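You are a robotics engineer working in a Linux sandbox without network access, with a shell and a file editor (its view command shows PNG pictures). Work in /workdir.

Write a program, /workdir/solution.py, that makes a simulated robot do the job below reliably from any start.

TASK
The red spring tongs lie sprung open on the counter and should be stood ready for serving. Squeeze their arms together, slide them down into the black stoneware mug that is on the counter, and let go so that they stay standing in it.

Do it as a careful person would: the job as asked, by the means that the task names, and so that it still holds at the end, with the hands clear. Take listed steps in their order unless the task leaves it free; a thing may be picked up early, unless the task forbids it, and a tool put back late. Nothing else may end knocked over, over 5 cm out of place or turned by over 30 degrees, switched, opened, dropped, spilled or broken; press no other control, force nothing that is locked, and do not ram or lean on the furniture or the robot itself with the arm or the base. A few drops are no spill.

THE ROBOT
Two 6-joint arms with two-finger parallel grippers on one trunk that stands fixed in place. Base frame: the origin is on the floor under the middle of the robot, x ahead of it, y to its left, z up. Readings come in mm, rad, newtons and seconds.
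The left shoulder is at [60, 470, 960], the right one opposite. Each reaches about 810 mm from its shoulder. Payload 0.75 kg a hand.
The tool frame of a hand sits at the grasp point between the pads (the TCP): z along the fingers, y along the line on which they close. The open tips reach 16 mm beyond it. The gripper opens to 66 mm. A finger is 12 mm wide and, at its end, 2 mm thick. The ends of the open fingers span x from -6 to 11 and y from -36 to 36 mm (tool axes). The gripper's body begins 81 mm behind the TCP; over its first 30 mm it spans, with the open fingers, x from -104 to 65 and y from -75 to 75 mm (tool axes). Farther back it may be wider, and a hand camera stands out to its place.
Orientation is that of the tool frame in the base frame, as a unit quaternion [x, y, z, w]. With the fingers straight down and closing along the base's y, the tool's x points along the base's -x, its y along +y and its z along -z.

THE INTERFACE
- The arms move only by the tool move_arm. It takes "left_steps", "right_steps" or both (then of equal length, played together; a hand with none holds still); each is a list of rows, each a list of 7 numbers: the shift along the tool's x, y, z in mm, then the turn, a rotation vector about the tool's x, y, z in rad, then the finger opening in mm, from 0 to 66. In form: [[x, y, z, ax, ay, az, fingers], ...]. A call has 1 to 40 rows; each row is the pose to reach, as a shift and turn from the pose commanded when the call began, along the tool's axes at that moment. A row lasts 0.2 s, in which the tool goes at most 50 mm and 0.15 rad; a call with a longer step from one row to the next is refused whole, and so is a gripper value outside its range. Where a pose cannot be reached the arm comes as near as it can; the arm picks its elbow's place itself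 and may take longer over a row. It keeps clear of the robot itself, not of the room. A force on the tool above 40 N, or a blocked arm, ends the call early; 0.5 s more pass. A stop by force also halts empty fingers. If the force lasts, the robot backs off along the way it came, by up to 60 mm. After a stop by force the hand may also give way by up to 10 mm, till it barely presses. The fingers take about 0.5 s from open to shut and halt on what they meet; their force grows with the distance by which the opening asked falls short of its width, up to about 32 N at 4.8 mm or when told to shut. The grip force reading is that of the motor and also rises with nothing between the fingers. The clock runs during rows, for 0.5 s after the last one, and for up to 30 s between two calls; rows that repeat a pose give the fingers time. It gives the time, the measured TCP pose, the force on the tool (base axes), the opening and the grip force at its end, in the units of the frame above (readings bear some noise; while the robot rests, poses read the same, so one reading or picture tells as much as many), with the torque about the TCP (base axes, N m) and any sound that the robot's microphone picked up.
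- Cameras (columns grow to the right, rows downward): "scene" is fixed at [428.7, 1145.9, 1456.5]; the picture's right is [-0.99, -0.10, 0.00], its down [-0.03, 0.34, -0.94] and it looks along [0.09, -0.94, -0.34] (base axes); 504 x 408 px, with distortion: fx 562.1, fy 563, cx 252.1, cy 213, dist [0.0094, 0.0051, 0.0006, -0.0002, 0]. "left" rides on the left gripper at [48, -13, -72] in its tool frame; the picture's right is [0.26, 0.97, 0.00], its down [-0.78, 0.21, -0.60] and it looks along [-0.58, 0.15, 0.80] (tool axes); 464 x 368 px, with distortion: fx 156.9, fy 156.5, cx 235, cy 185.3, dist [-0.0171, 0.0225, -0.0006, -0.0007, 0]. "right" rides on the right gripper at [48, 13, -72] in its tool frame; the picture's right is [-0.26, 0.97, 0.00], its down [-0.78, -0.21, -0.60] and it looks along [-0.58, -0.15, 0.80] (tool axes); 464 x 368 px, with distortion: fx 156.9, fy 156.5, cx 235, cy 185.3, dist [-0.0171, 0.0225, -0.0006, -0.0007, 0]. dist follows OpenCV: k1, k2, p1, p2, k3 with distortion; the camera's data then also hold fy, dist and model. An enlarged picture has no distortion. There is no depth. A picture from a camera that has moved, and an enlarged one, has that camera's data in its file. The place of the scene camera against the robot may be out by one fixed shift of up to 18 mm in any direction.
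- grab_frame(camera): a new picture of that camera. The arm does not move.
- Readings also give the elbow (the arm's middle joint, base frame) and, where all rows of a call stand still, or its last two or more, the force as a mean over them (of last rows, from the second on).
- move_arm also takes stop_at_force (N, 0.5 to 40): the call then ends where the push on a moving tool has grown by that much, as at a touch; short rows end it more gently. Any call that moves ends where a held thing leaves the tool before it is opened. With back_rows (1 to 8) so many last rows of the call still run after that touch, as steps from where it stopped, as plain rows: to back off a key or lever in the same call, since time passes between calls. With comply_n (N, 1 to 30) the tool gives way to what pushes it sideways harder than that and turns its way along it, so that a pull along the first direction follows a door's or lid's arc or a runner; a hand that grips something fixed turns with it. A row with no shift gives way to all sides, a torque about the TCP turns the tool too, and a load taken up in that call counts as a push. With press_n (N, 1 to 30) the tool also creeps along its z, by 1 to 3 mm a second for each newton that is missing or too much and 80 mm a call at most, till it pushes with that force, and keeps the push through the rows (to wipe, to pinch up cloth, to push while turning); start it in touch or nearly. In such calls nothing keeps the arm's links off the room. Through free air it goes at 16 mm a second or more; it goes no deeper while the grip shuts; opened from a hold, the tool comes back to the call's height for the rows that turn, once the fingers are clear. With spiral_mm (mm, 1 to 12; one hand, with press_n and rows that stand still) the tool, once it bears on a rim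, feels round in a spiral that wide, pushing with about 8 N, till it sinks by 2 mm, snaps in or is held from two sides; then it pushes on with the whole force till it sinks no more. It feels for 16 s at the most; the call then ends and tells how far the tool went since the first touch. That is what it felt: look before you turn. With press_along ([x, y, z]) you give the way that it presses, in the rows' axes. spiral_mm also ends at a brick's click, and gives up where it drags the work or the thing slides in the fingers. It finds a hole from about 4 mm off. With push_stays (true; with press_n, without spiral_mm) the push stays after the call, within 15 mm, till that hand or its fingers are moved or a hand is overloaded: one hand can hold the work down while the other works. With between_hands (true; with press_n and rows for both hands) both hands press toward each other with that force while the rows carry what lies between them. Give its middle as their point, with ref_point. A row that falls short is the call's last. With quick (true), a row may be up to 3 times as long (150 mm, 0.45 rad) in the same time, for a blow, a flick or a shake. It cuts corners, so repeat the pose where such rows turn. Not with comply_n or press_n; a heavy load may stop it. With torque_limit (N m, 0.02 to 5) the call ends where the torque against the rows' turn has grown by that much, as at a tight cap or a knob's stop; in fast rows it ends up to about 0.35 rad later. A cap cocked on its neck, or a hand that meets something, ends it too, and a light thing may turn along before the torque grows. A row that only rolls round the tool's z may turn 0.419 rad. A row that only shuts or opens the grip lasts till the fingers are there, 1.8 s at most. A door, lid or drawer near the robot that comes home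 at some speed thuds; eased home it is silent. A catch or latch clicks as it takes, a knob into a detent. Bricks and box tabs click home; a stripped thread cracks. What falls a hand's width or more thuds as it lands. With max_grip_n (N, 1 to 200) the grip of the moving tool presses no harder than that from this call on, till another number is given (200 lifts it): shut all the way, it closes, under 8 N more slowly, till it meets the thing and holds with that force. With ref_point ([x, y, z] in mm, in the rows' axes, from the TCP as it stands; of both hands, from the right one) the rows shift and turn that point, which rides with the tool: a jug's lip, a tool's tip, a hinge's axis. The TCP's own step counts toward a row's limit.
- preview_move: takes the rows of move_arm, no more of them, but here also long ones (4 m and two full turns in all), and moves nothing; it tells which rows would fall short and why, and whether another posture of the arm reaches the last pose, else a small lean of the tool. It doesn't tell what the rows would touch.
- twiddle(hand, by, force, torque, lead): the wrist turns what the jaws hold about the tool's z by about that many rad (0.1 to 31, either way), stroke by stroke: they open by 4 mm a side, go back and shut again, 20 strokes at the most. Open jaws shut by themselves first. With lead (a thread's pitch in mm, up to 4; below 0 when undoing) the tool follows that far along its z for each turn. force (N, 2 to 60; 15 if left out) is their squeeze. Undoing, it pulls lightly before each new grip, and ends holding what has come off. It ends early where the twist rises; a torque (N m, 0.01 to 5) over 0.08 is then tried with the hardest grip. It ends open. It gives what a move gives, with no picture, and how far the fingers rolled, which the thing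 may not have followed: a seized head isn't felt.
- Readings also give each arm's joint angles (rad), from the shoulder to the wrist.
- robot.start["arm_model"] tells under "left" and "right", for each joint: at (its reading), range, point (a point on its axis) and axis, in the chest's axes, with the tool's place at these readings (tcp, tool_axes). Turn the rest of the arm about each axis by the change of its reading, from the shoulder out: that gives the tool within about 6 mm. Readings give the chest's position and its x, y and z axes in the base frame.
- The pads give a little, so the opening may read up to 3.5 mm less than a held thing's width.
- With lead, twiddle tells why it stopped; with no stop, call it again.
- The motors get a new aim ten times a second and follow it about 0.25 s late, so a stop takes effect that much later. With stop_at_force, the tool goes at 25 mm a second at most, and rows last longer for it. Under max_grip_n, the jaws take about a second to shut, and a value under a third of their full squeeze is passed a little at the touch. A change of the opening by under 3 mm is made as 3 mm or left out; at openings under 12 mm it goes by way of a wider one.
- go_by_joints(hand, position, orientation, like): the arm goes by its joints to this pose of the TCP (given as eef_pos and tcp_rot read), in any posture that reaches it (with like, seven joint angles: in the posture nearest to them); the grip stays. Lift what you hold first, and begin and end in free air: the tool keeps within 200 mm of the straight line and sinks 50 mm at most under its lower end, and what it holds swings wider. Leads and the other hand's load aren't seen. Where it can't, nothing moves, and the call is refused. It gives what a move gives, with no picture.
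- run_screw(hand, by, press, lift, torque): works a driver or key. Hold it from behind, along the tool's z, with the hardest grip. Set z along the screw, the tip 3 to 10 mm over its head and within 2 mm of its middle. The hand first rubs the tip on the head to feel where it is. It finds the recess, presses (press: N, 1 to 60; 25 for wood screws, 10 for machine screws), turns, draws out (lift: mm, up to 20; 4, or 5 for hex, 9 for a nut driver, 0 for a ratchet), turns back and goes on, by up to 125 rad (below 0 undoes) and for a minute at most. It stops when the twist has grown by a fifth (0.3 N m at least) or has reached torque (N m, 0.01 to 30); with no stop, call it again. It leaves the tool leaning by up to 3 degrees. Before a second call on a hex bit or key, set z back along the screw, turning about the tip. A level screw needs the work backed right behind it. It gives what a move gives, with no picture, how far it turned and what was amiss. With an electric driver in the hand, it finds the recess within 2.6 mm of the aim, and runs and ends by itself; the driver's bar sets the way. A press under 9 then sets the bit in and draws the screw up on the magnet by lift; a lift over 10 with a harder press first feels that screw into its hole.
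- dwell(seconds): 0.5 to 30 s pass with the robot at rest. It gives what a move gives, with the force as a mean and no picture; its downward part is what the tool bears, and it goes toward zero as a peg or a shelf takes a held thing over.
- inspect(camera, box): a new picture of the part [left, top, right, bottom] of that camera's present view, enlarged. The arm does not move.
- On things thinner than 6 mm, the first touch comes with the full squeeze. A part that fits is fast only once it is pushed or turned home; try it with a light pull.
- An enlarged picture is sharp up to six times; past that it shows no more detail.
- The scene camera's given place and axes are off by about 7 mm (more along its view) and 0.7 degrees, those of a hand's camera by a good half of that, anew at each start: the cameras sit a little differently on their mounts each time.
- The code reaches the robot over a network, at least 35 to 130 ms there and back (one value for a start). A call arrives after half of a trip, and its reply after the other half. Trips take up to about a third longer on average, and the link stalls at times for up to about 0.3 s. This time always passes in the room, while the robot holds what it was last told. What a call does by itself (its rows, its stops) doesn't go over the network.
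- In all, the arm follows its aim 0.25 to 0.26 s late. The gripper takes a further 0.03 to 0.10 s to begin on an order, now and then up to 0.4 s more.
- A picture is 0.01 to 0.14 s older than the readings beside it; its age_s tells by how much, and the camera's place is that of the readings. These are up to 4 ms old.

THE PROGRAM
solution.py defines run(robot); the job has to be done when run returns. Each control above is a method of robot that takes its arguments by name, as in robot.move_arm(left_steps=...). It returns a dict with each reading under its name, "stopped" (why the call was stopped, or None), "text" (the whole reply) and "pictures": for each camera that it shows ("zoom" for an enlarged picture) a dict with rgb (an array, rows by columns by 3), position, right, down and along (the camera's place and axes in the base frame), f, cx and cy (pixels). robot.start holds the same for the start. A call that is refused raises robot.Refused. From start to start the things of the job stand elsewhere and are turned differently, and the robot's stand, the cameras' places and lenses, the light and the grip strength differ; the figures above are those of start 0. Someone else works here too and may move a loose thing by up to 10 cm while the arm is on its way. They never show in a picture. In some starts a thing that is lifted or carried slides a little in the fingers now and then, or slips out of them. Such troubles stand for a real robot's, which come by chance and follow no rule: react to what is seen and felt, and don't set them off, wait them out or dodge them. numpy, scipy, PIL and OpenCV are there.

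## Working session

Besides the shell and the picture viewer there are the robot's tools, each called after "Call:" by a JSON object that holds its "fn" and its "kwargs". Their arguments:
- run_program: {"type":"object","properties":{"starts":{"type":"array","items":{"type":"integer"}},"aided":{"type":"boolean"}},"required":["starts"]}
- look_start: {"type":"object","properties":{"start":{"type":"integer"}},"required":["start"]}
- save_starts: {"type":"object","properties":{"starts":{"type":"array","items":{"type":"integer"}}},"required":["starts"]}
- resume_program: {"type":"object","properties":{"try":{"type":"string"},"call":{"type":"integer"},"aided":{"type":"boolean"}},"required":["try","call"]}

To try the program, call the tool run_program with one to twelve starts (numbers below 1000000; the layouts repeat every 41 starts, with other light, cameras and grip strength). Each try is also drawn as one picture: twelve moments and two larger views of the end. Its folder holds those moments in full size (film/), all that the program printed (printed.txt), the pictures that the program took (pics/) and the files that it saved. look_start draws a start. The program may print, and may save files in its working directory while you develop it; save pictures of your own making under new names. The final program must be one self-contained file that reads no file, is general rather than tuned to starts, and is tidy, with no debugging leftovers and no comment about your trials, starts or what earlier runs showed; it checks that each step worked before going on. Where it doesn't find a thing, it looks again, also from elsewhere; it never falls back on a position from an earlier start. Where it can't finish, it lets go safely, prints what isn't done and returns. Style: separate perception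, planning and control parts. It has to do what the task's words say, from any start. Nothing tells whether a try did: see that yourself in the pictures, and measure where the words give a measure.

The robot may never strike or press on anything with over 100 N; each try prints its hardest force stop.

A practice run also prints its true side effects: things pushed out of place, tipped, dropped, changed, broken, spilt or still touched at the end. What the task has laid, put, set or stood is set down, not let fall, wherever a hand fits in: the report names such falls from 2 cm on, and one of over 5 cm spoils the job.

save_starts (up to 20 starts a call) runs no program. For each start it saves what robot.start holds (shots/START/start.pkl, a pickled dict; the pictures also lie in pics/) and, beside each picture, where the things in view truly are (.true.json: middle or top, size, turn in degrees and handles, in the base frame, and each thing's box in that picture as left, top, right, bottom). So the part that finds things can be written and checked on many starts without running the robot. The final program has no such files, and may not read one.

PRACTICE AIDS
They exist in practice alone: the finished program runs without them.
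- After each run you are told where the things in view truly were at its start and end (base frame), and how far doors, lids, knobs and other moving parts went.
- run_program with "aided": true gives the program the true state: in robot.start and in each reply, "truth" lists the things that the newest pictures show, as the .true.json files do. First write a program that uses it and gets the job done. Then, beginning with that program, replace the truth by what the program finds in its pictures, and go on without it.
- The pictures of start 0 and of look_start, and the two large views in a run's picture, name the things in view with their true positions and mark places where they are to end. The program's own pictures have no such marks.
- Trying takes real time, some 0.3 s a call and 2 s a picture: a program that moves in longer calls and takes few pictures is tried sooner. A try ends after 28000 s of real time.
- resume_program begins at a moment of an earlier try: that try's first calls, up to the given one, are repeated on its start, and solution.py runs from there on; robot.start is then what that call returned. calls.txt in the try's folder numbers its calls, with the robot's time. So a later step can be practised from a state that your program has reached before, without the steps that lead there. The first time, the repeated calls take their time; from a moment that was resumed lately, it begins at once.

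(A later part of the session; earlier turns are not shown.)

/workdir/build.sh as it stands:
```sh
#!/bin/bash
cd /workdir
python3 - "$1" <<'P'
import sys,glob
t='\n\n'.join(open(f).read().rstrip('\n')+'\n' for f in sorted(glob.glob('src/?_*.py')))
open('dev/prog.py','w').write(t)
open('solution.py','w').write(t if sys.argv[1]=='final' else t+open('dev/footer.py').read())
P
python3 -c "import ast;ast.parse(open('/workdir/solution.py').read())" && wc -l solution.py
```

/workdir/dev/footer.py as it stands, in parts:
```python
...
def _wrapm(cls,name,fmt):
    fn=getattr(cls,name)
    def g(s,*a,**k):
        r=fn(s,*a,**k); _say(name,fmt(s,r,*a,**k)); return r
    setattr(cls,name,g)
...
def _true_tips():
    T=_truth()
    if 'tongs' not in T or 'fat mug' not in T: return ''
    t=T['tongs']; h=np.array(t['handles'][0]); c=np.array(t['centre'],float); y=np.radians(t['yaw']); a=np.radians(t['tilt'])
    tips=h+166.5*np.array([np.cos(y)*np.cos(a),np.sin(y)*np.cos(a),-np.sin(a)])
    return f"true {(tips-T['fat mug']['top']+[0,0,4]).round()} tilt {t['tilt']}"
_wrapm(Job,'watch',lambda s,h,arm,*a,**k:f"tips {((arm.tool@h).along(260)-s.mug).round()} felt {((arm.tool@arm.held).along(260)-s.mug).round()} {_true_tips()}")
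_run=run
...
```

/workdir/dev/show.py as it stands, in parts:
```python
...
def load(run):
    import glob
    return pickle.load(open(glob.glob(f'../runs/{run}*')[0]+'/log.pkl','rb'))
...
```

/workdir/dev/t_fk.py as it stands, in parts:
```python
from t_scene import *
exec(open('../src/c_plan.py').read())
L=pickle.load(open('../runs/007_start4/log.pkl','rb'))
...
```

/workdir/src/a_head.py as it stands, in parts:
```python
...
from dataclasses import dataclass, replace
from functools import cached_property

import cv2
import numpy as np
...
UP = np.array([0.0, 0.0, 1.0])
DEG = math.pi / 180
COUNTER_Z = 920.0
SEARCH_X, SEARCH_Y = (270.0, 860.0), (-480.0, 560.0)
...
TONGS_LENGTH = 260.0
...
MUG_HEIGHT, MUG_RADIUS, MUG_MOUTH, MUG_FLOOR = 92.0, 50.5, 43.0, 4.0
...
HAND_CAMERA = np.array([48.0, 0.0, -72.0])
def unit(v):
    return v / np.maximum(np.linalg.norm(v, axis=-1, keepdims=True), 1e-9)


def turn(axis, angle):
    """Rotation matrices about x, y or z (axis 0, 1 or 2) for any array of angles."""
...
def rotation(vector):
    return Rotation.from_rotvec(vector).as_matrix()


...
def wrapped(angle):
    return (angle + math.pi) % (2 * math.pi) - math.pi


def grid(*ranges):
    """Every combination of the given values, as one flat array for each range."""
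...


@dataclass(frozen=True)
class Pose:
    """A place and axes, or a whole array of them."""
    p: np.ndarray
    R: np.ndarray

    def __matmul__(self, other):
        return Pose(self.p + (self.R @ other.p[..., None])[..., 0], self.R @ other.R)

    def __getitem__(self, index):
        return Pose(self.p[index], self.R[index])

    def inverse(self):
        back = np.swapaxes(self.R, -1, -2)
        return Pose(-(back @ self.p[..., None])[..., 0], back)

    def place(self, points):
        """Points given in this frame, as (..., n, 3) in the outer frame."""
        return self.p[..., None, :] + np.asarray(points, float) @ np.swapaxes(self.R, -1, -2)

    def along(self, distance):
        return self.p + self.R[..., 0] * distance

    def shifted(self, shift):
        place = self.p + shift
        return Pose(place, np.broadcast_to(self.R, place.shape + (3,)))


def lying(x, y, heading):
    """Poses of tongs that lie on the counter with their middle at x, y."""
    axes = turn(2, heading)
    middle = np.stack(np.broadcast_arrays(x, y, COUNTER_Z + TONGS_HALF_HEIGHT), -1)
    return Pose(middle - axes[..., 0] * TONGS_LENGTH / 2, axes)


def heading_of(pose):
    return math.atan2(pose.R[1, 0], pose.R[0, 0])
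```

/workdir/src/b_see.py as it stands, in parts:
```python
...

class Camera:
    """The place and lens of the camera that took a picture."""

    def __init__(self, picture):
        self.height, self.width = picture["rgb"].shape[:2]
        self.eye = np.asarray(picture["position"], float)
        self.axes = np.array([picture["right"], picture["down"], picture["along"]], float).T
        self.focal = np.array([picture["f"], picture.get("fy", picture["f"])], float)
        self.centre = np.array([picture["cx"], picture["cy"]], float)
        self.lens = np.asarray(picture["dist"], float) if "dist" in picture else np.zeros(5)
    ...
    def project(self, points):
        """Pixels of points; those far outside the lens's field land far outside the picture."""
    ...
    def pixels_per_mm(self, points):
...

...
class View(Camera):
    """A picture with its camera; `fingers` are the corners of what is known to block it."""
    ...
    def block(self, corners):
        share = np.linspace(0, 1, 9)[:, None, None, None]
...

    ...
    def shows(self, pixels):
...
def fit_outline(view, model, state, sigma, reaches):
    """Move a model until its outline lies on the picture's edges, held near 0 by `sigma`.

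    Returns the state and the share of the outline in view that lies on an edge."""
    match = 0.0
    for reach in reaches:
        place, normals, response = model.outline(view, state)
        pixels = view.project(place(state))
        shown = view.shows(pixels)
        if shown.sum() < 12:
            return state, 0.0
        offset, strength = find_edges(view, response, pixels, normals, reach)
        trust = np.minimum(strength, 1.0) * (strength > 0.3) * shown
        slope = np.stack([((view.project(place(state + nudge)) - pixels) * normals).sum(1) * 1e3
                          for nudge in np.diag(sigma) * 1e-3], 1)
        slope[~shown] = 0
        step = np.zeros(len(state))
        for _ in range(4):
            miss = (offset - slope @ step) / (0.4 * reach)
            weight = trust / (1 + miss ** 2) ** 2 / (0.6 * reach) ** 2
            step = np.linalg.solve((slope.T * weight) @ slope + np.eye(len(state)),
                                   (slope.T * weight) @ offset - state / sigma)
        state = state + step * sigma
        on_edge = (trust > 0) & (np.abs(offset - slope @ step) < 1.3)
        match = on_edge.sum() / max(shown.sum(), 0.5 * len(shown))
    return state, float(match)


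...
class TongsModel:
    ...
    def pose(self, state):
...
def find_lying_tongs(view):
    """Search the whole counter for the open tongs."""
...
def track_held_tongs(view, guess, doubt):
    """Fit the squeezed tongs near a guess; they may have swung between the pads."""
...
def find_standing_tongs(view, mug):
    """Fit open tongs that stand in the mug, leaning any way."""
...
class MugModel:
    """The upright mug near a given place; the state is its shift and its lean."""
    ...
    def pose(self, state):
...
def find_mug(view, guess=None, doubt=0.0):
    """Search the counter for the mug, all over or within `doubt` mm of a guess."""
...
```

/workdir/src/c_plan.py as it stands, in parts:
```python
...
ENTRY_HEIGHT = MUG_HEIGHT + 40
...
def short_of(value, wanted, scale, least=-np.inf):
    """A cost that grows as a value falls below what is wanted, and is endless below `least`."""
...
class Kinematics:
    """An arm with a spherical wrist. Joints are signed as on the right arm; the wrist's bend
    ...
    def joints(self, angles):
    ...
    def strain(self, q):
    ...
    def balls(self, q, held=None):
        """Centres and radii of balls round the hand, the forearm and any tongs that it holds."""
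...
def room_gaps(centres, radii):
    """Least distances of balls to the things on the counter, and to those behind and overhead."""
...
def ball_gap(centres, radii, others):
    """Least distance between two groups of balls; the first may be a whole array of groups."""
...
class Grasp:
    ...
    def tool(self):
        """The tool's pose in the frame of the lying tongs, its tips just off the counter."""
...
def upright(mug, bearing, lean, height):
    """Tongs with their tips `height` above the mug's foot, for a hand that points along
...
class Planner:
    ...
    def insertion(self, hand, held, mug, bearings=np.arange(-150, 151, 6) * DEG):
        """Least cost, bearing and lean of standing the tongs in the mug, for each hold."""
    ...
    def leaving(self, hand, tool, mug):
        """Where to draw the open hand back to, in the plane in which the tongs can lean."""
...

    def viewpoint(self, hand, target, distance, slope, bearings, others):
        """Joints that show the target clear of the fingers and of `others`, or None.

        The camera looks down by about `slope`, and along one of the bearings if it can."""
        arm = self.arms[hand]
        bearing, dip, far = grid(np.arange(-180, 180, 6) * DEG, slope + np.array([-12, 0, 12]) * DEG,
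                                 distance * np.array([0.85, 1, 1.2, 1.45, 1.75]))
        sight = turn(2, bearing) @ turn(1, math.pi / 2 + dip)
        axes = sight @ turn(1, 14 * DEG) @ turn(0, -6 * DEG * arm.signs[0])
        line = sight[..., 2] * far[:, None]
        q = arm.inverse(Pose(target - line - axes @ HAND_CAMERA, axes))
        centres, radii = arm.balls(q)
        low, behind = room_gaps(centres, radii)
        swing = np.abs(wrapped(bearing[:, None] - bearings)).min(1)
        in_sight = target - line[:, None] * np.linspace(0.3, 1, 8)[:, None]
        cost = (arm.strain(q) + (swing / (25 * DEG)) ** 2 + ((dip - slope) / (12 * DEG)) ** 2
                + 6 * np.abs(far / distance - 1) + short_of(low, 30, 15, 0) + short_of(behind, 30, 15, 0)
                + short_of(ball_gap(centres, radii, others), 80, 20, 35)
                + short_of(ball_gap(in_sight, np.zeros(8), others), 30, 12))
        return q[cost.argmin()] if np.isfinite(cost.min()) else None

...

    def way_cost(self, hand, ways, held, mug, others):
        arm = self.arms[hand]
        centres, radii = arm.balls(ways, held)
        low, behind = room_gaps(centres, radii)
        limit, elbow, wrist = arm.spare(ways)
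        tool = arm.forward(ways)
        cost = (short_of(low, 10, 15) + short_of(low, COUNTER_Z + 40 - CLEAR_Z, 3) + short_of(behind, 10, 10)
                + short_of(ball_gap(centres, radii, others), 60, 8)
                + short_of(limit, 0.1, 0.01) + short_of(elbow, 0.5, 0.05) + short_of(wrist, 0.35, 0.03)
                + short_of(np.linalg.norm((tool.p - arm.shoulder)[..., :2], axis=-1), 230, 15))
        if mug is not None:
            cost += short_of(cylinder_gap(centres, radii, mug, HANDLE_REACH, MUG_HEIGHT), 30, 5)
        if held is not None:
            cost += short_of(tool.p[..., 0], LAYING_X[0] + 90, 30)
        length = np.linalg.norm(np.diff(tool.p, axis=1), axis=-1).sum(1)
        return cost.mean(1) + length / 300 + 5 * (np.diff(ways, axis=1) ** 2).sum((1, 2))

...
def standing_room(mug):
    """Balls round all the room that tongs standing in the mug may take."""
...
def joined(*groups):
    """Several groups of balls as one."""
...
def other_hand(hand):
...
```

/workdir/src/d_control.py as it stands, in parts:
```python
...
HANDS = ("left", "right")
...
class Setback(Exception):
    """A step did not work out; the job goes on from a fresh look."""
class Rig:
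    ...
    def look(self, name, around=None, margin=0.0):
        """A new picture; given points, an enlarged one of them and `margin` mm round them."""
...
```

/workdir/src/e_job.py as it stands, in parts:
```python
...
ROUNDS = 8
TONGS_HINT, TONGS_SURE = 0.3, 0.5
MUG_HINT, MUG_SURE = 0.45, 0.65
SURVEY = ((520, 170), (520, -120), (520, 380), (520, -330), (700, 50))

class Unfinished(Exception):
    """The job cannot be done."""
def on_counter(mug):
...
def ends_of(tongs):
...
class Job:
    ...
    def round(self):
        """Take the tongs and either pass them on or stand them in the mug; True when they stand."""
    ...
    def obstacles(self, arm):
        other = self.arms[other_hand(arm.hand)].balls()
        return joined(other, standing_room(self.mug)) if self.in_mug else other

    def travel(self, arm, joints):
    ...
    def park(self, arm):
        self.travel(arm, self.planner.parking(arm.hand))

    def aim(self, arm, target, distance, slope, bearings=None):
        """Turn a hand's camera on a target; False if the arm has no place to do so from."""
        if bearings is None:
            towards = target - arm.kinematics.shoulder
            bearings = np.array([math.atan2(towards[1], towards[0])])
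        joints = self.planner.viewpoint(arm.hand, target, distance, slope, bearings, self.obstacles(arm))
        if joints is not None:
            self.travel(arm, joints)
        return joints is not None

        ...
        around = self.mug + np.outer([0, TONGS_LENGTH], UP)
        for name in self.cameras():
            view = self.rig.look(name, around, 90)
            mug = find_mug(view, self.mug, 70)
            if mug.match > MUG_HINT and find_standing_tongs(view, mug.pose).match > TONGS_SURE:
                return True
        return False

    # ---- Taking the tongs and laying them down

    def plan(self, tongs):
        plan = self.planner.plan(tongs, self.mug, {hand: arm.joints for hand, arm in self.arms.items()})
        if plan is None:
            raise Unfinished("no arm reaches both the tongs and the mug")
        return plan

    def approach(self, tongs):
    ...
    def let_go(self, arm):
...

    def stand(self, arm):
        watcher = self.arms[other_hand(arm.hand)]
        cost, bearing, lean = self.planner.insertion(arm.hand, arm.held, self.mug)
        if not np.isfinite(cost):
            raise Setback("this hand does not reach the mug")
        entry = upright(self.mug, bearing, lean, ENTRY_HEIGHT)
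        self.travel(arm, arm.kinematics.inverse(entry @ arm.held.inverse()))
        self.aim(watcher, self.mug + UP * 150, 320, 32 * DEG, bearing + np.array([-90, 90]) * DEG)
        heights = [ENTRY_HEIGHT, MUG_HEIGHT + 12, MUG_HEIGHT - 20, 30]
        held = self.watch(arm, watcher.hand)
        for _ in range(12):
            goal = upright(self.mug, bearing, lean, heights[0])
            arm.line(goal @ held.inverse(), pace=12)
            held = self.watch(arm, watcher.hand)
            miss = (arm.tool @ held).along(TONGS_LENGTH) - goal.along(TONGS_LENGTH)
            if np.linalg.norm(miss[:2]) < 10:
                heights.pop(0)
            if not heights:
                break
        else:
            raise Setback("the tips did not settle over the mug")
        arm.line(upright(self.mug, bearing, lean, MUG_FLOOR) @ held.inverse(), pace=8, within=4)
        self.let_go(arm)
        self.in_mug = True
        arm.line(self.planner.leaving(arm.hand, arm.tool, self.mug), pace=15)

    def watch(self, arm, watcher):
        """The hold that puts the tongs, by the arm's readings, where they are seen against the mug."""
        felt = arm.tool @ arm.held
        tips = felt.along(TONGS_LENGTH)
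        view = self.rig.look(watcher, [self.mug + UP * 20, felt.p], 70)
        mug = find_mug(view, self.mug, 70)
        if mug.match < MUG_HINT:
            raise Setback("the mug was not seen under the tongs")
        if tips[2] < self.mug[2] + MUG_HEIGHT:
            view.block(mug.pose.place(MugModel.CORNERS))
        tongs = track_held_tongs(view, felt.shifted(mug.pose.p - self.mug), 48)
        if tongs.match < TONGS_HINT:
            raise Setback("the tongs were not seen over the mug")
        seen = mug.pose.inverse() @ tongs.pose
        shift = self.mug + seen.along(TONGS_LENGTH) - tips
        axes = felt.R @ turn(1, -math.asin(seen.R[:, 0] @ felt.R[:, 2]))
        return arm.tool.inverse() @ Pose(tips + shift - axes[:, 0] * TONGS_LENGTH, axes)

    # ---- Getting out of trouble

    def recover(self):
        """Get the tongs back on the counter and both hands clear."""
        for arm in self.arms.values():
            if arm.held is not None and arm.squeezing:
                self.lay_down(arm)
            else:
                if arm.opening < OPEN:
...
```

View /workdir/m.png

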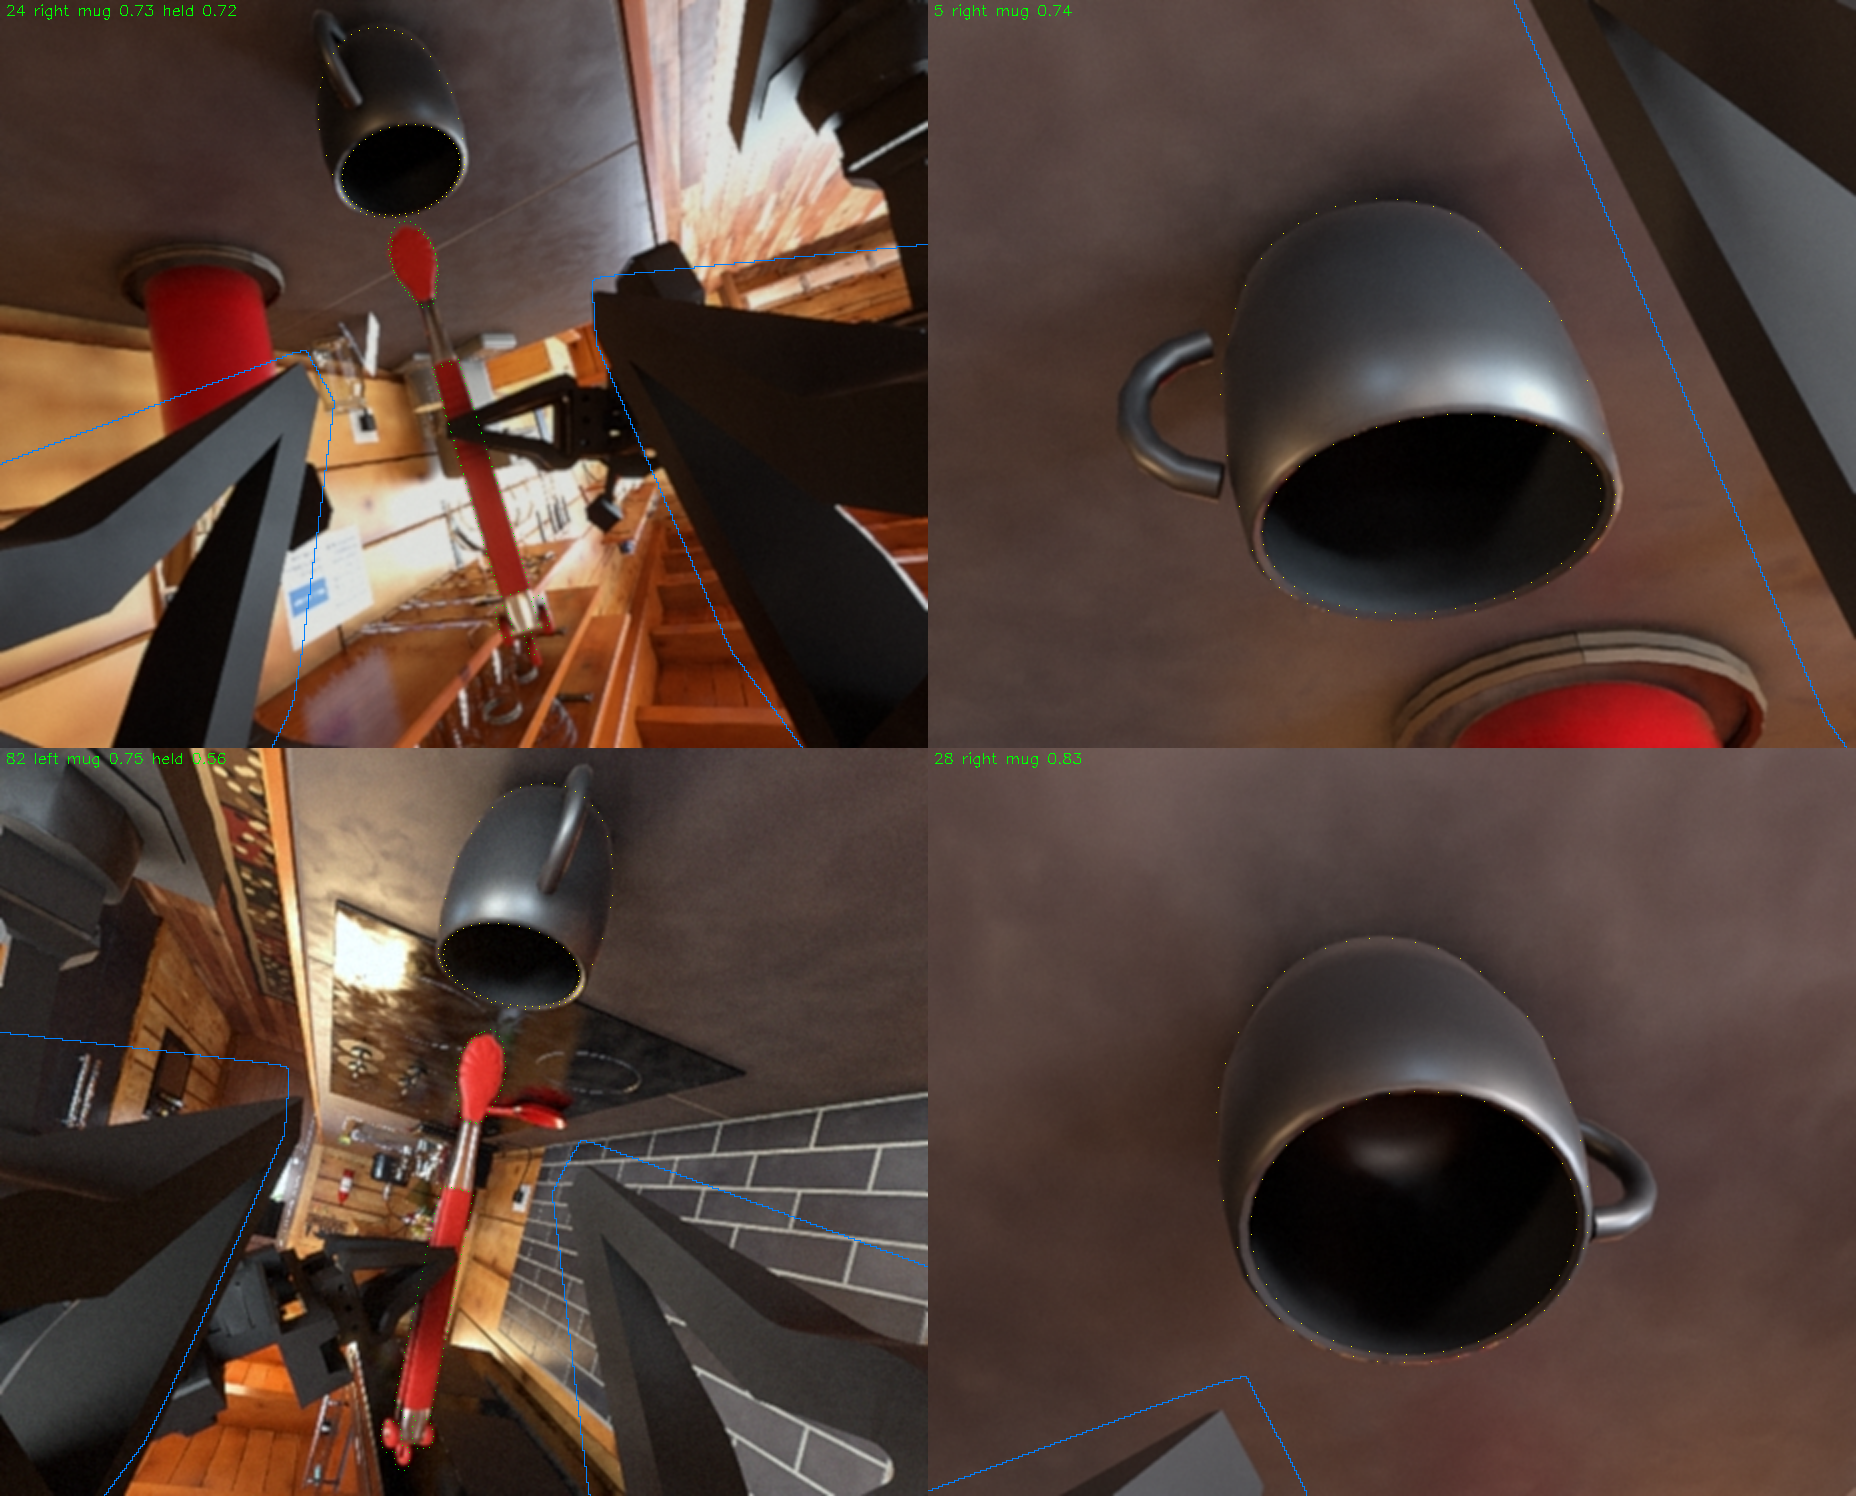

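```bash
cd /workdir/dev; cat > t_cam.py <<'E'
from t_scene import *
for i in range(31):
    s=pickle.load(open(f'../shots/{i}/start.pkl','rb')); c=s['pictures']['scene']['position']
    o=f'{i} {c.round()}'
    for h in HANDS:
        K=Kinematics(s['arm_model'][h],np.array(s['chest position'])); b=K.balls(K.joints(s[h+'_joint angles']))
        v=View(s['pictures'][h]); u=v.project(c[None])
        o+=f' {h} gap {ball_gap(*b,(c[None],np.zeros(1))):.0f} {u[0].round() if v.shows(u)[0] else ""}'
    if i in(6,7,13,16,17,18,20,23,24,28,29): print(o)
T=json.load(open('../shots/3/pics/000_scene.true.json'))['things']
for t in T: print(t)
E
python3 t_cam.py
```

```text
6 [ 798. -496. 1246.] left gap 755  right gap 574 
7 [ 198.  663. 1331.] left gap 253  right gap 684 
13 [ 254. -678. 1280.] left gap 687  right gap 305 
16 [ 330. -598. 1417.] left gap 1115  right gap 313 
17 [ 728. -537. 1198.] left gap 821  right gap 562 
18 [ 825. -533. 1305.] left gap 768  right gap 601 
20 [ 729. -554. 1243.] left gap 1201  right gap 543 
23 [ 269. -595. 1312.] left gap 1086  right gap 212 
24 [ 314. -652. 1348.] left gap 740  right gap 343 
28 [ 385. -566. 1227.] left gap 731  right gap 322 
29 [ 694. -476. 1298.] left gap 1126  right gap 485 
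{'name': 'tongs', 'centre': [505.0, -67.0, 935.0], 'size': [269.0, 45.0, 30.0], 'yaw': 16.0, 'tilt': 0, 'foot_top_z': [920.0, 950.0], 'handles': [[479.0, -90.0, 935.0]], 'box': [312, 247, 329, 323]}
{'name': 'fat mug', 'top': [495.0, -266.0, 924.0], 'size': [49.0, 49.0], 'yaw': -142.0}
{'name': 'stoneware mug', 'centre': [482.0, -276.0, 966.0], 'size': [140.0, 101.0, 92.0], 'yaw': -142.0, 'tilt': 0, 'foot_top_z': [920.0, 1012.0], 'box': [407, 244, 485, 322]}
{'name': 'coffee drawer', 'centre': [536.0, 553.0, 747.0], 'handles': [[296.0, 553.0, 767.0]], 'moves': 'slides', 'axis': [-1.0, 0.0, 0.0], 'now': 0.0, 'shut_open': [0.0, 420.0], 'box': [-12, 295, 106, 402]}
{'name': 'pod drawer', 'centre': [744.0, 643.0, 1194.0], 'handles': [[692.0, 620.0, 1203.0]], 'moves': 'slides', 'axis': [-0.91, -0.41, 0.0], 'now': 0.0, 'shut_open': [0.0, 85.0], 'box': [77, 94, 108, 115]}
{'name': 'wine glass', 'centre': [765.0, 490.0, 1373.0], 'size': [88.0, 84.0, 185.0], 'yaw': -180.0, 'tilt': 180, 'foot_top_z': [1281.0, 1466.0], 'box': [127, 0, 164, 73]}
```

```bash
cd /workdir/src; python3 - <<'E'
s=open('c_plan.py').read()
old=s[s.index('    def viewpoint(self'):s.index('    def way_cost(')]
new='''    def viewpoint(self, hand, target, distance, slope, bearings, others, unlike=None):
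        """Joints that show the target clear of the fingers and of `others`, or None.

        The camera looks down by about `slope`, along one of the bearings if it can, and across
        the direction `unlike` if one is given."""
        arm = self.arms[hand]
        bearing, dip, far = grid(np.arange(-180, 180, 6) * DEG, slope + np.arange(-12, 25, 12) * DEG,
                                 distance * np.array([0.85, 1, 1.2, 1.45, 1.75]))
        sight = turn(2, bearing) @ turn(1, math.pi / 2 + dip)
        axes = sight @ turn(1, 14 * DEG) @ turn(0, -6 * DEG * arm.signs[0])
        line = sight[..., 2] * far[:, None]
        q = arm.inverse(Pose(target - line - axes @ HAND_CAMERA, axes))
        centres, radii = arm.balls(q)
        low, behind = room_gaps(centres, radii)
        swing = np.abs(wrapped(bearing[:, None] - bearings)).min(1)
        in_sight = target - line[:, None] * np.linspace(0.3, 1, 8)[:, None]
        cost = (arm.strain(q) + (swing / (30 * DEG)) ** 2 + ((dip - slope) / (14 * DEG)) ** 2
                + 6 * np.abs(far / distance - 1) + short_of(low, 30, 15, 0) + short_of(behind, 30, 15, 0)
                + short_of(ball_gap(centres, radii, others), 80, 20, 35)
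                + short_of(ball_gap(in_sight, np.zeros(8), others), 30, 12))
        if unlike is not None:
            cost += short_of(np.linalg.norm(np.cross(sight[..., 2], unlike), axis=1), 0.65, 0.08, 0.25)
        return q[cost.argmin()] if np.isfinite(cost.min()) else None

    def parking(self, hand, camera):
        """Joints that fold the arm back from the counter, out of the fixed camera's sight."""
        arm = self.arms[hand]
        outward, reach = grid(np.array([-15, 0, 20, 45]) * DEG, [240.0, 300.0])
        waist = turn(2, -arm.signs[0] * outward)
        q = arm.inverse(Pose(arm.shoulder + waist[..., 0] * reach[:, None] + 220 * UP,
                             waist @ turn(1, 160 * DEG)))
        share = np.linspace(0, 1, 20)[:, None]
        sight = camera + share * (np.r_[np.mean(SEARCH_X), 0, COUNTER_Z] - camera)
        gap = ball_gap(*arm.balls(q), (sight, 45 + 200 * share[:, 0]))
        return q[(short_of(gap, 60, 40) + np.abs(outward) + reach / 300).argmin()]

'''
s=s.replace(old,new)
open('c_plan.py','w').write(s)

s=open('b_see.py').read()
s=s.replace('''        on_edge = (trust > 0) & (np.abs(offset - slope @ step) < 1.3)
''','''        on_edge = (trust > 0) & (np.abs(offset - slope @ step)
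                                 < np.maximum(view.pixels_per_mm(place(state)), 1.3))
''')
s+='''

@dataclass(frozen=True)
class Glimpse:
    """The held tongs and the camera's place in the mug's own frame, and the mug in that view."""
    tongs: Pose
    eye: np.ndarray
    mug: Pose


def glimpse_held_tongs(view, mug, tongs):
    """See the held tongs against the mug, given a guess of each; None unless both show."""
    seen = find_mug(view, mug, 70)
    if seen.match < MUG_SEEN:
        return None
    if tongs.along(TONGS_LENGTH)[2] < mug[2] + MUG_HEIGHT:
        view.block(seen.pose.place(MugModel.CORNERS))
    held = track_held_tongs(view, tongs.shifted(seen.pose.p - mug), 48)
    if held.match < TONGS_HINT:
        return None
    return Glimpse(seen.pose.inverse() @ held.pose, seen.pose.inverse().place([view.eye])[0], seen.pose)


def triangulate(guess, doubt, glimpses, station):
    """The tongs' point at `station`, from its lines of sight and a guess good to `doubt` mm."""
    weight = np.diag(1 / np.square(doubt))
    total = weight @ guess
    for glimpse in glimpses:
        point = glimpse.tongs.along(station)
        ray = unit(point - glimpse.eye)
        sureness = (np.eye(3) - np.outer(ray, ray)) / 2.5 ** 2 + np.outer(ray, ray) / 40 ** 2
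        weight, total = weight + sureness, total + sureness @ point
    return np.linalg.solve(weight, total)


def corrected(tongs, doubt, glimpses):
    """A guess of the held tongs in the mug's frame, set right by what the glimpses show."""
    tips = triangulate(tongs.along(TONGS_LENGTH), doubt, glimpses, TONGS_LENGTH)
    pivot = triangulate(tips - tongs.R[:, 0] * TONGS_LENGTH, doubt, glimpses, 0)
    axes = rotation(np.cross(tongs.R[:, 0], unit(tips - pivot))) @ tongs.R
    return Pose(tips - axes[:, 0] * TONGS_LENGTH, axes)
'''
s=s.replace('''class Camera:
''','''# The share of a thing's outline that must be found to take a closer look, or to believe it.
TONGS_HINT, TONGS_SURE = 0.3, 0.5
MUG_HINT, MUG_SEEN, MUG_SURE = 0.45, 0.5, 0.62


class Camera:
''')
open('b_see.py','w').write(s)

s=open('e_job.py').read()
s=s.replace('''TONGS_HINT, TONGS_SURE = 0.3, 0.5
MUG_HINT, MUG_SURE = 0.45, 0.65
''','')
s=s.replace('''        other = self.arms[other_hand(arm.hand)].balls()
        return joined(other, standing_room(self.mug)) if self.in_mug else other
''','''        groups = [self.arms[other_hand(arm.hand)].balls(), ([self.rig.cameras["scene"].eye], [30.0])]
        return joined(*groups, standing_room(self.mug)) if self.in_mug else joined(*groups)
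''')
s=s.replace('self.planner.parking(arm.hand))','self.planner.parking(arm.hand, self.rig.cameras["scene"].eye))')
old=s[s.index('    def aim(self'):s.index('    # ---- Taking the tongs')]
new='''    def aim(self, arm, target, distance, slope, bearings=None, unlike=None):
        """Turn a hand's camera on a target; False if the arm has no place to do so from."""
        if bearings is None:
            towards = target - arm.kinematics.shoulder
            bearings = np.array([math.atan2(towards[1], towards[0])])
        joints = self.planner.viewpoint(arm.hand, target, distance, slope, bearings,
                                        self.obstacles(arm), unlike)
        if joints is not None:
            self.travel(arm, joints)
        return joints is not None

    # ---- Finding things

    def cameras(self, hint=None):
        """Camera after camera to look with: first from where they are, then from elsewhere."""
        yield from ("scene", *HANDS)
        for x, y in SURVEY if hint is None else (hint[:2], *SURVEY):
            for hand in HANDS if y > 0 else HANDS[::-1]:
                arm = self.arms[hand]
                if arm.held is None:
                    if self.arms[other_hand(hand)].held is None:
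                        self.park(self.arms[other_hand(hand)])
                    if self.aim(arm, np.array([x, y, COUNTER_Z + 40]), 350, 50 * DEG):
                        yield from (hand, "scene")
                        break

    def locate_mug(self):
        for name in self.cameras(self.mug):
            seen = find_mug(self.rig.look(name))
            if seen.match > MUG_HINT:
                seen = find_mug(self.rig.look(name, [seen.pose.p + UP * 45], 110), seen.pose.p, 50)
            if seen.match > MUG_SURE:
                self.mug = on_counter(seen.pose)
                return
        raise Unfinished("the mug was not found")

    def locate_tongs(self):
        for name in self.cameras():
            seen = find_lying_tongs(self.rig.look(name))
            if seen.match > TONGS_HINT:
                seen = find_lying_tongs(self.rig.look(name, ends_of(seen.pose), 70))
            if seen.match > TONGS_SURE:
                return lying(*seen.pose.along(TONGS_LENGTH / 2)[:2], heading_of(seen.pose))
        raise Unfinished("the tongs were not found lying on the counter")

    def stands(self):
        """Whether a camera shows the tongs standing in the mug."""
        around = self.mug + np.outer([0, TONGS_LENGTH], UP)
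        for name in islice(self.cameras(self.mug), 5):
            view = self.rig.look(name, around, 100)
            mug = find_mug(view, self.mug, 70)
            if mug.match > MUG_HINT and find_standing_tongs(view, mug.pose).match > TONGS_SURE:
                return True
        return False

'''
s=s.replace(old,new)
old=s[s.index('    def stand(self, arm):'):s.index('    # ---- Getting out of trouble')]
new='''    def stand(self, arm):
        """Lower the squeezed tongs onto the mug's floor, let go and draw the hand back."""
        watcher = self.arms[other_hand(arm.hand)]
        for _ in range(4):
            bearing, lean = self.hold_over_mug(arm, watcher)
            first = self.size_up(arm, watcher, bearing)
            if first is not None and self.lower(arm, watcher, bearing, first):
                self.let_go(arm)
                self.in_mug = True
                arm.line(self.planner.leaving(arm.hand, arm.tool, self.mug), pace=15)
                return
            self.draw_out(arm)
            self.locate_mug()
        raise Setback("the tips could not be brought into the mug")

    def hold_over_mug(self, arm, watcher):
        cost, bearing, lean = self.planner.insertion(arm.hand, arm.held, self.mug)
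        if not np.isfinite(cost):
            raise Setback("this hand does not reach the mug")
        self.park(watcher)
        entry = upright(self.mug, bearing, lean, ENTRY_HEIGHT)
        self.travel(arm, arm.kinematics.inverse(entry @ arm.held.inverse()))
        return bearing, lean

    def glimpse(self, arm, camera):
        tongs = arm.tool @ arm.held
        view = self.rig.look(camera, [self.mug + UP * 10, tongs.along(30)], 85)
        return glimpse_held_tongs(view, self.mug, tongs)

    def correct_hold(self, arm, glimpses, doubt):
        """Take all that is off between readings, tongs and mug up into the hold."""
        tongs = corrected((arm.tool @ arm.held).shifted(-self.mug), doubt, glimpses)
        arm.held = arm.tool.inverse() @ tongs.shifted(self.mug)

    def size_up(self, arm, watcher, bearing):
        """See the tongs against the mug from two sides; the watcher ends at the better one."""
        target, sides = self.mug + UP * 150, bearing + np.array([-90, 90]) * DEG
        self.aim(watcher, target, 320, 32 * DEG, sides)
        first, post = self.glimpse(arm, watcher.hand), watcher.joints
        if first is None:
            return None
        second = None
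        if self.aim(watcher, target, 320, 32 * DEG, sides, unit(UP * 150 - first.eye)):
            second = self.glimpse(arm, watcher.hand)
            self.travel(watcher, post)
        second = second or self.glimpse(arm, "scene")
        self.correct_hold(arm, [first, second] if second else [first], (30, 30, 12))
        return first

    def lower(self, arm, watcher, bearing, first):
        """Go down step by step while the tips stay over the mug's middle and the mug stays put."""
        cost, bearing, lean = self.planner.insertion(arm.hand, arm.held, self.mug,
                                                     bearing + np.arange(-12, 13, 6) * DEG)
        if not np.isfinite(cost):
            return False
        heights = [ENTRY_HEIGHT, MUG_HEIGHT + 12, MUG_HEIGHT - 20, 30]
        for _ in range(9):
            goal = upright(self.mug, bearing, lean, heights[0])
            arm.line(goal @ arm.held.inverse(), pace=12)
            glimpse = self.glimpse(arm, watcher.hand)
            if glimpse is None or np.linalg.norm(glimpse.mug.p - first.mug.p) > 20:
                return False
            self.correct_hold(arm, [glimpse], (5, 5, 4))
            miss = (arm.tool @ arm.held).along(TONGS_LENGTH) - goal.along(TONGS_LENGTH)
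            if np.linalg.norm(miss[:2]) < 10:
                heights.pop(0)
            if not heights:
                arm.line(upright(self.mug, bearing, lean, MUG_FLOOR - 2) @ arm.held.inverse(),
                         pace=8, within=4)
                return True
        return False

    def draw_out(self, arm):
        """Lift upright tongs until their tips are well above the mug's rim."""
        rise = self.mug[2] + ENTRY_HEIGHT - (arm.tool @ arm.held).along(TONGS_LENGTH)[2]
        if rise > 10:
            arm.line(arm.tool.shifted(rise * UP), pace=15)

'''
s=s.replace(old,new)
open('e_job.py','w').write(s)
s=open('a_head.py').read()
s=s.replace('from functools import cached_property\n','from functools import cached_property\nfrom itertools import islice\n')
open('a_head.py','w').write(s)

s=open('../dev/footer.py').read()
s=s.replace("""_wrapm(Job,'watch',lambda s,h,arm,*a,**k:f"tips {((arm.tool@h).along(260)-s.mug).round()} felt {((arm.tool@arm.held).along(260)-s.mug).round()} {_true_tips()}")""",
"""_wrapm(Job,'correct_hold',lambda s,h,arm,g,*a,**k:f"tips {((arm.tool@arm.held).along(260)-s.mug).round()} dir {(arm.tool@arm.held).R[:2,0].round(2)} from {[x.tongs.along(260).round().tolist() for x in g]} {_true_tips()}")
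_wrapm(Job,'lower',lambda s,r,arm,*a,**k:f"{r} tips {((arm.tool@arm.held).along(260)-s.mug).round()}")""")
s=s.replace("""tilt {t['tilt']}\"""","""tilt {t['tilt']} foot {t['foot_top_z'][0]-920}\"""")
open('../dev/footer.py','w').write(s)
E
../build.sh dev
```

```text
1523 solution.py
```

Call:
{"fn": "run_program", "kwargs": {"starts": [0,1,2,5,6,8], "aided": true}}

```text
start 0: the program ran to its end; ended at 402 s after 226 calls; force stops 1, the hardest at 40 N; side effects: none; picture: runs/010_start0/film.png
truly, at the start (base frame, mm): tongs middle [602.0, 196.0, 935.0], turned -63.0 degrees; fat mug top [729.0, -130.0, 924.0], turned -85.0 degrees
truly, at the end (base frame, mm): tongs middle [689.0, -154.0, 1055.0], turned 17.0 degrees; fat mug top [729.0, -130.0, 924.0], turned -85.0 degrees; left front burner knob middle [480.0, -725.0, 935.0], turned to 0.0 degrees (shut 0.0, open 240.0)
truly, parts that move: left front burner knob turns from 0 (shut) to 240 (open) degrees: 0 at the start, 0 to 0 on the way, 0 at the end; top cutlery drawer slides from 0 (shut) to 420 (open) mm: 0 at the start, 0 to 0 on the way, 0 at the end; coffee drawer slides from 0 (shut) to 420 (open) mm: 0 at the start, 0 to 0 on the way, 0 at the end; left back burner knob turns from 0 (shut) to 240 (open) degrees: 0 at the start, 0 to 0 on the way, 0 at the end
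Starting over: the tips could not be brought into the mug.
Starting over: the fingers did not close on both arms of the tongs.
Starting over: the fingers did not settle round the tongs.
Done: the tongs stand in the mug.

start 1: the program ran to its end; ended at 96 s after 51 calls; force stops 0; side effects: none; picture: runs/010_start1/film.png
truly, at the start (base frame, mm): tongs middle [534.0, 268.0, 935.0], turned -54.0 degrees; fat mug top [410.0, 0.0, 924.0], turned -154.0 degrees; stoneware mug middle [395.0, -7.0, 966.0], turned -154.0 degrees; left front burner knob middle [430.0, -725.0, 935.0], turned to 0.0 degrees (shut 0.0, open 240.0); left back burner knob middle [540.0, -725.0, 935.0], turned to 0.0 degrees (shut 0.0, open 240.0); right front burner knob middle [430.0, -835.0, 935.0], turned to 0.0 degrees (shut 0.0, open 240.0)
truly, at the end (base frame, mm): tongs middle [411.0, -25.0, 1064.0], turned 102.0 degrees; fat mug top [410.0, 0.0, 924.0], turned -154.0 degrees; left front burner knob middle [430.0, -725.0, 935.0], turned to 0.0 degrees (shut 0.0, open 240.0); left back burner knob middle [540.0, -725.0, 935.0], turned to 0.0 degrees (shut 0.0, open 240.0)
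truly, parts that move: left front burner knob turns from 0 (shut) to 240 (open) degrees: 0 at the start, 0 to 0 on the way, 0 at the end; left back burner knob turns from 0 (shut) to 240 (open) degrees: 0 at the start, 0 to 0 on the way, 0 at the end; right front burner knob turns from 0 (shut) to 240 (open) degrees: 0 at the start, 0 to 0 on the way, 0 at the end; coffee drawer slides from 0 (shut) to 420 (open) mm: 0 at the start, 0 to 0 on the way, 0 at the end; top cutlery drawer slides from 0 (shut) to 420 (open) mm: 0 at the start, 0 to 0 on the way, 0 at the end
Starting over: the tongs moved away from under the hand.
Done: the tongs stand in the mug.

start 2: the program ran to its end; ended at 80 s after 46 calls; force stops 0; side effects: none; picture: runs/010_start2/film.png
truly, at the start (base frame, mm): tongs middle [615.0, 273.0, 935.0], turned -123.0 degrees; fat mug top [547.0, -75.0, 924.0], turned -79.0 degrees; stoneware mug middle [550.0, -92.0, 966.0], turned -79.0 degrees
truly, at the end (base frame, mm): tongs middle [515.0, -37.0, 1052.0], turned -61.0 degrees; fat mug top [547.0, -75.0, 924.0], turned -79.0 degrees; left front burner knob middle [480.0, -675.0, 935.0], turned to 0.0 degrees (shut 0.0, open 240.0); left back burner knob middle [590.0, -675.0, 935.0], turned to 0.0 degrees (shut 0.0, open 240.0); right front burner knob middle [480.0, -785.0, 935.0], turned to 0.0 degrees (shut 0.0, open 240.0)
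truly, parts that move: left front burner knob turns from 0 (shut) to 240 (open) degrees: 0 at the start, 0 to 0 on the way, 0 at the end; left back burner knob turns from 0 (shut) to 240 (open) degrees: 0 at the start, 0 to 0 on the way, 0 at the end; right front burner knob turns from 0 (shut) to 240 (open) degrees: 0 at the start, 0 to 0 on the way, 0 at the end; top cutlery drawer slides from 0 (shut) to 420 (open) mm: 0 at the start, 0 to 0 on the way, 0 at the end; coffee drawer slides from 0 (shut) to 420 (open) mm: 0 at the start, 0 to 0 on the way, 0 at the end
Done: the tongs stand in the mug.

start 5: the program ran to its end; ended at 164 s after 85 calls; force stops 0; side effects: none; picture: runs/010_start5/film.png
truly, at the start (base frame, mm): tongs middle [550.0, 161.0, 935.0], turned 27.0 degrees; fat mug top [636.0, -109.0, 924.0], turned -118.0 degrees; stoneware mug middle [628.0, -124.0, 966.0], turned -118.0 degrees
truly, at the end (base frame, mm): tongs middle [644.0, -179.0, 1052.0], turned 64.0 degrees; fat mug top [657.0, -131.0, 924.0], turned -133.0 degrees; left front burner knob middle [480.0, -725.0, 935.0], turned to 0.0 degrees (shut 0.0, open 240.0)
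truly, parts that move: left front burner knob turns from 0 (shut) to 240 (open) degrees: 0 at the start, 0 to 0 on the way, 0 at the end; top cutlery drawer slides from 0 (shut) to 420 (open) mm: 0 at the start, 0 to 0 on the way, 0 at the end
Done: the tongs stand in the mug.

start 6: the program ran to its end; ended at 97 s after 52 calls; force stops 0; side effects: none; picture: runs/010_start6/film.png
truly, at the start (base frame, mm): tongs middle [544.0, 277.0, 935.0], turned -84.0 degrees; stoneware mug middle [505.0, -55.0, 966.0], turned 142.0 degrees
truly, at the end (base frame, mm): tongs middle [494.0, -23.0, 1054.0], turned -70.0 degrees; fat mug top [518.0, -65.0, 924.0], turned 143.0 degrees; left front burner knob middle [430.0, -725.0, 935.0], turned to 0.0 degrees (shut 0.0, open 240.0)
truly, parts that move: left front burner knob turns from 0 (shut) to 240 (open) degrees: 0 at the start, 0 to 0 on the way, 0 at the end; coffee drawer slides from 0 (shut) to 420 (open) mm: 0 at the start, 0 to 0 on the way, 0 at the end; top cutlery drawer slides from 0 (shut) to 420 (open) mm: 0 at the start, 0 to 0 on the way, 0 at the end
Starting over: the tongs moved away from under the hand.
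Done: the tongs stand in the mug.

start 8: the program ran to its end; ended at 436 s after 231 calls; force stops 0; side effects: none; picture: runs/010_start8/film.png
truly, at the start (base frame, mm): tongs middle [358.0, 119.0, 935.0], turned 82.0 degrees; stoneware mug middle [578.0, -233.0, 966.0], turned -78.0 degrees
truly, at the end (base frame, mm): tongs middle [578.0, -211.0, 1064.0], turned -127.0 degrees; stoneware mug middle [578.0, -232.0, 966.0], turned -78.0 degrees
truly, parts that move: pod drawer slides from 0 (shut) to 85 (open) mm: 0 at the start, 0 to 0 on the way, 0 at the end; top cutlery drawer slides from 0 (shut) to 420 (open) mm: 0 at the start, 0 to 0 on the way, 0 at the end; coffee drawer slides from 0 (shut) to 420 (open) mm: 0 at the start, 0 to 0 on the way, 0 at the end
Starting over: the fingers did not close on both arms of the tongs.
Starting over: the tips could not be brought into the mug.
Starting over: this hand does not reach the mug.
Done: the tongs stand in the mug.
```

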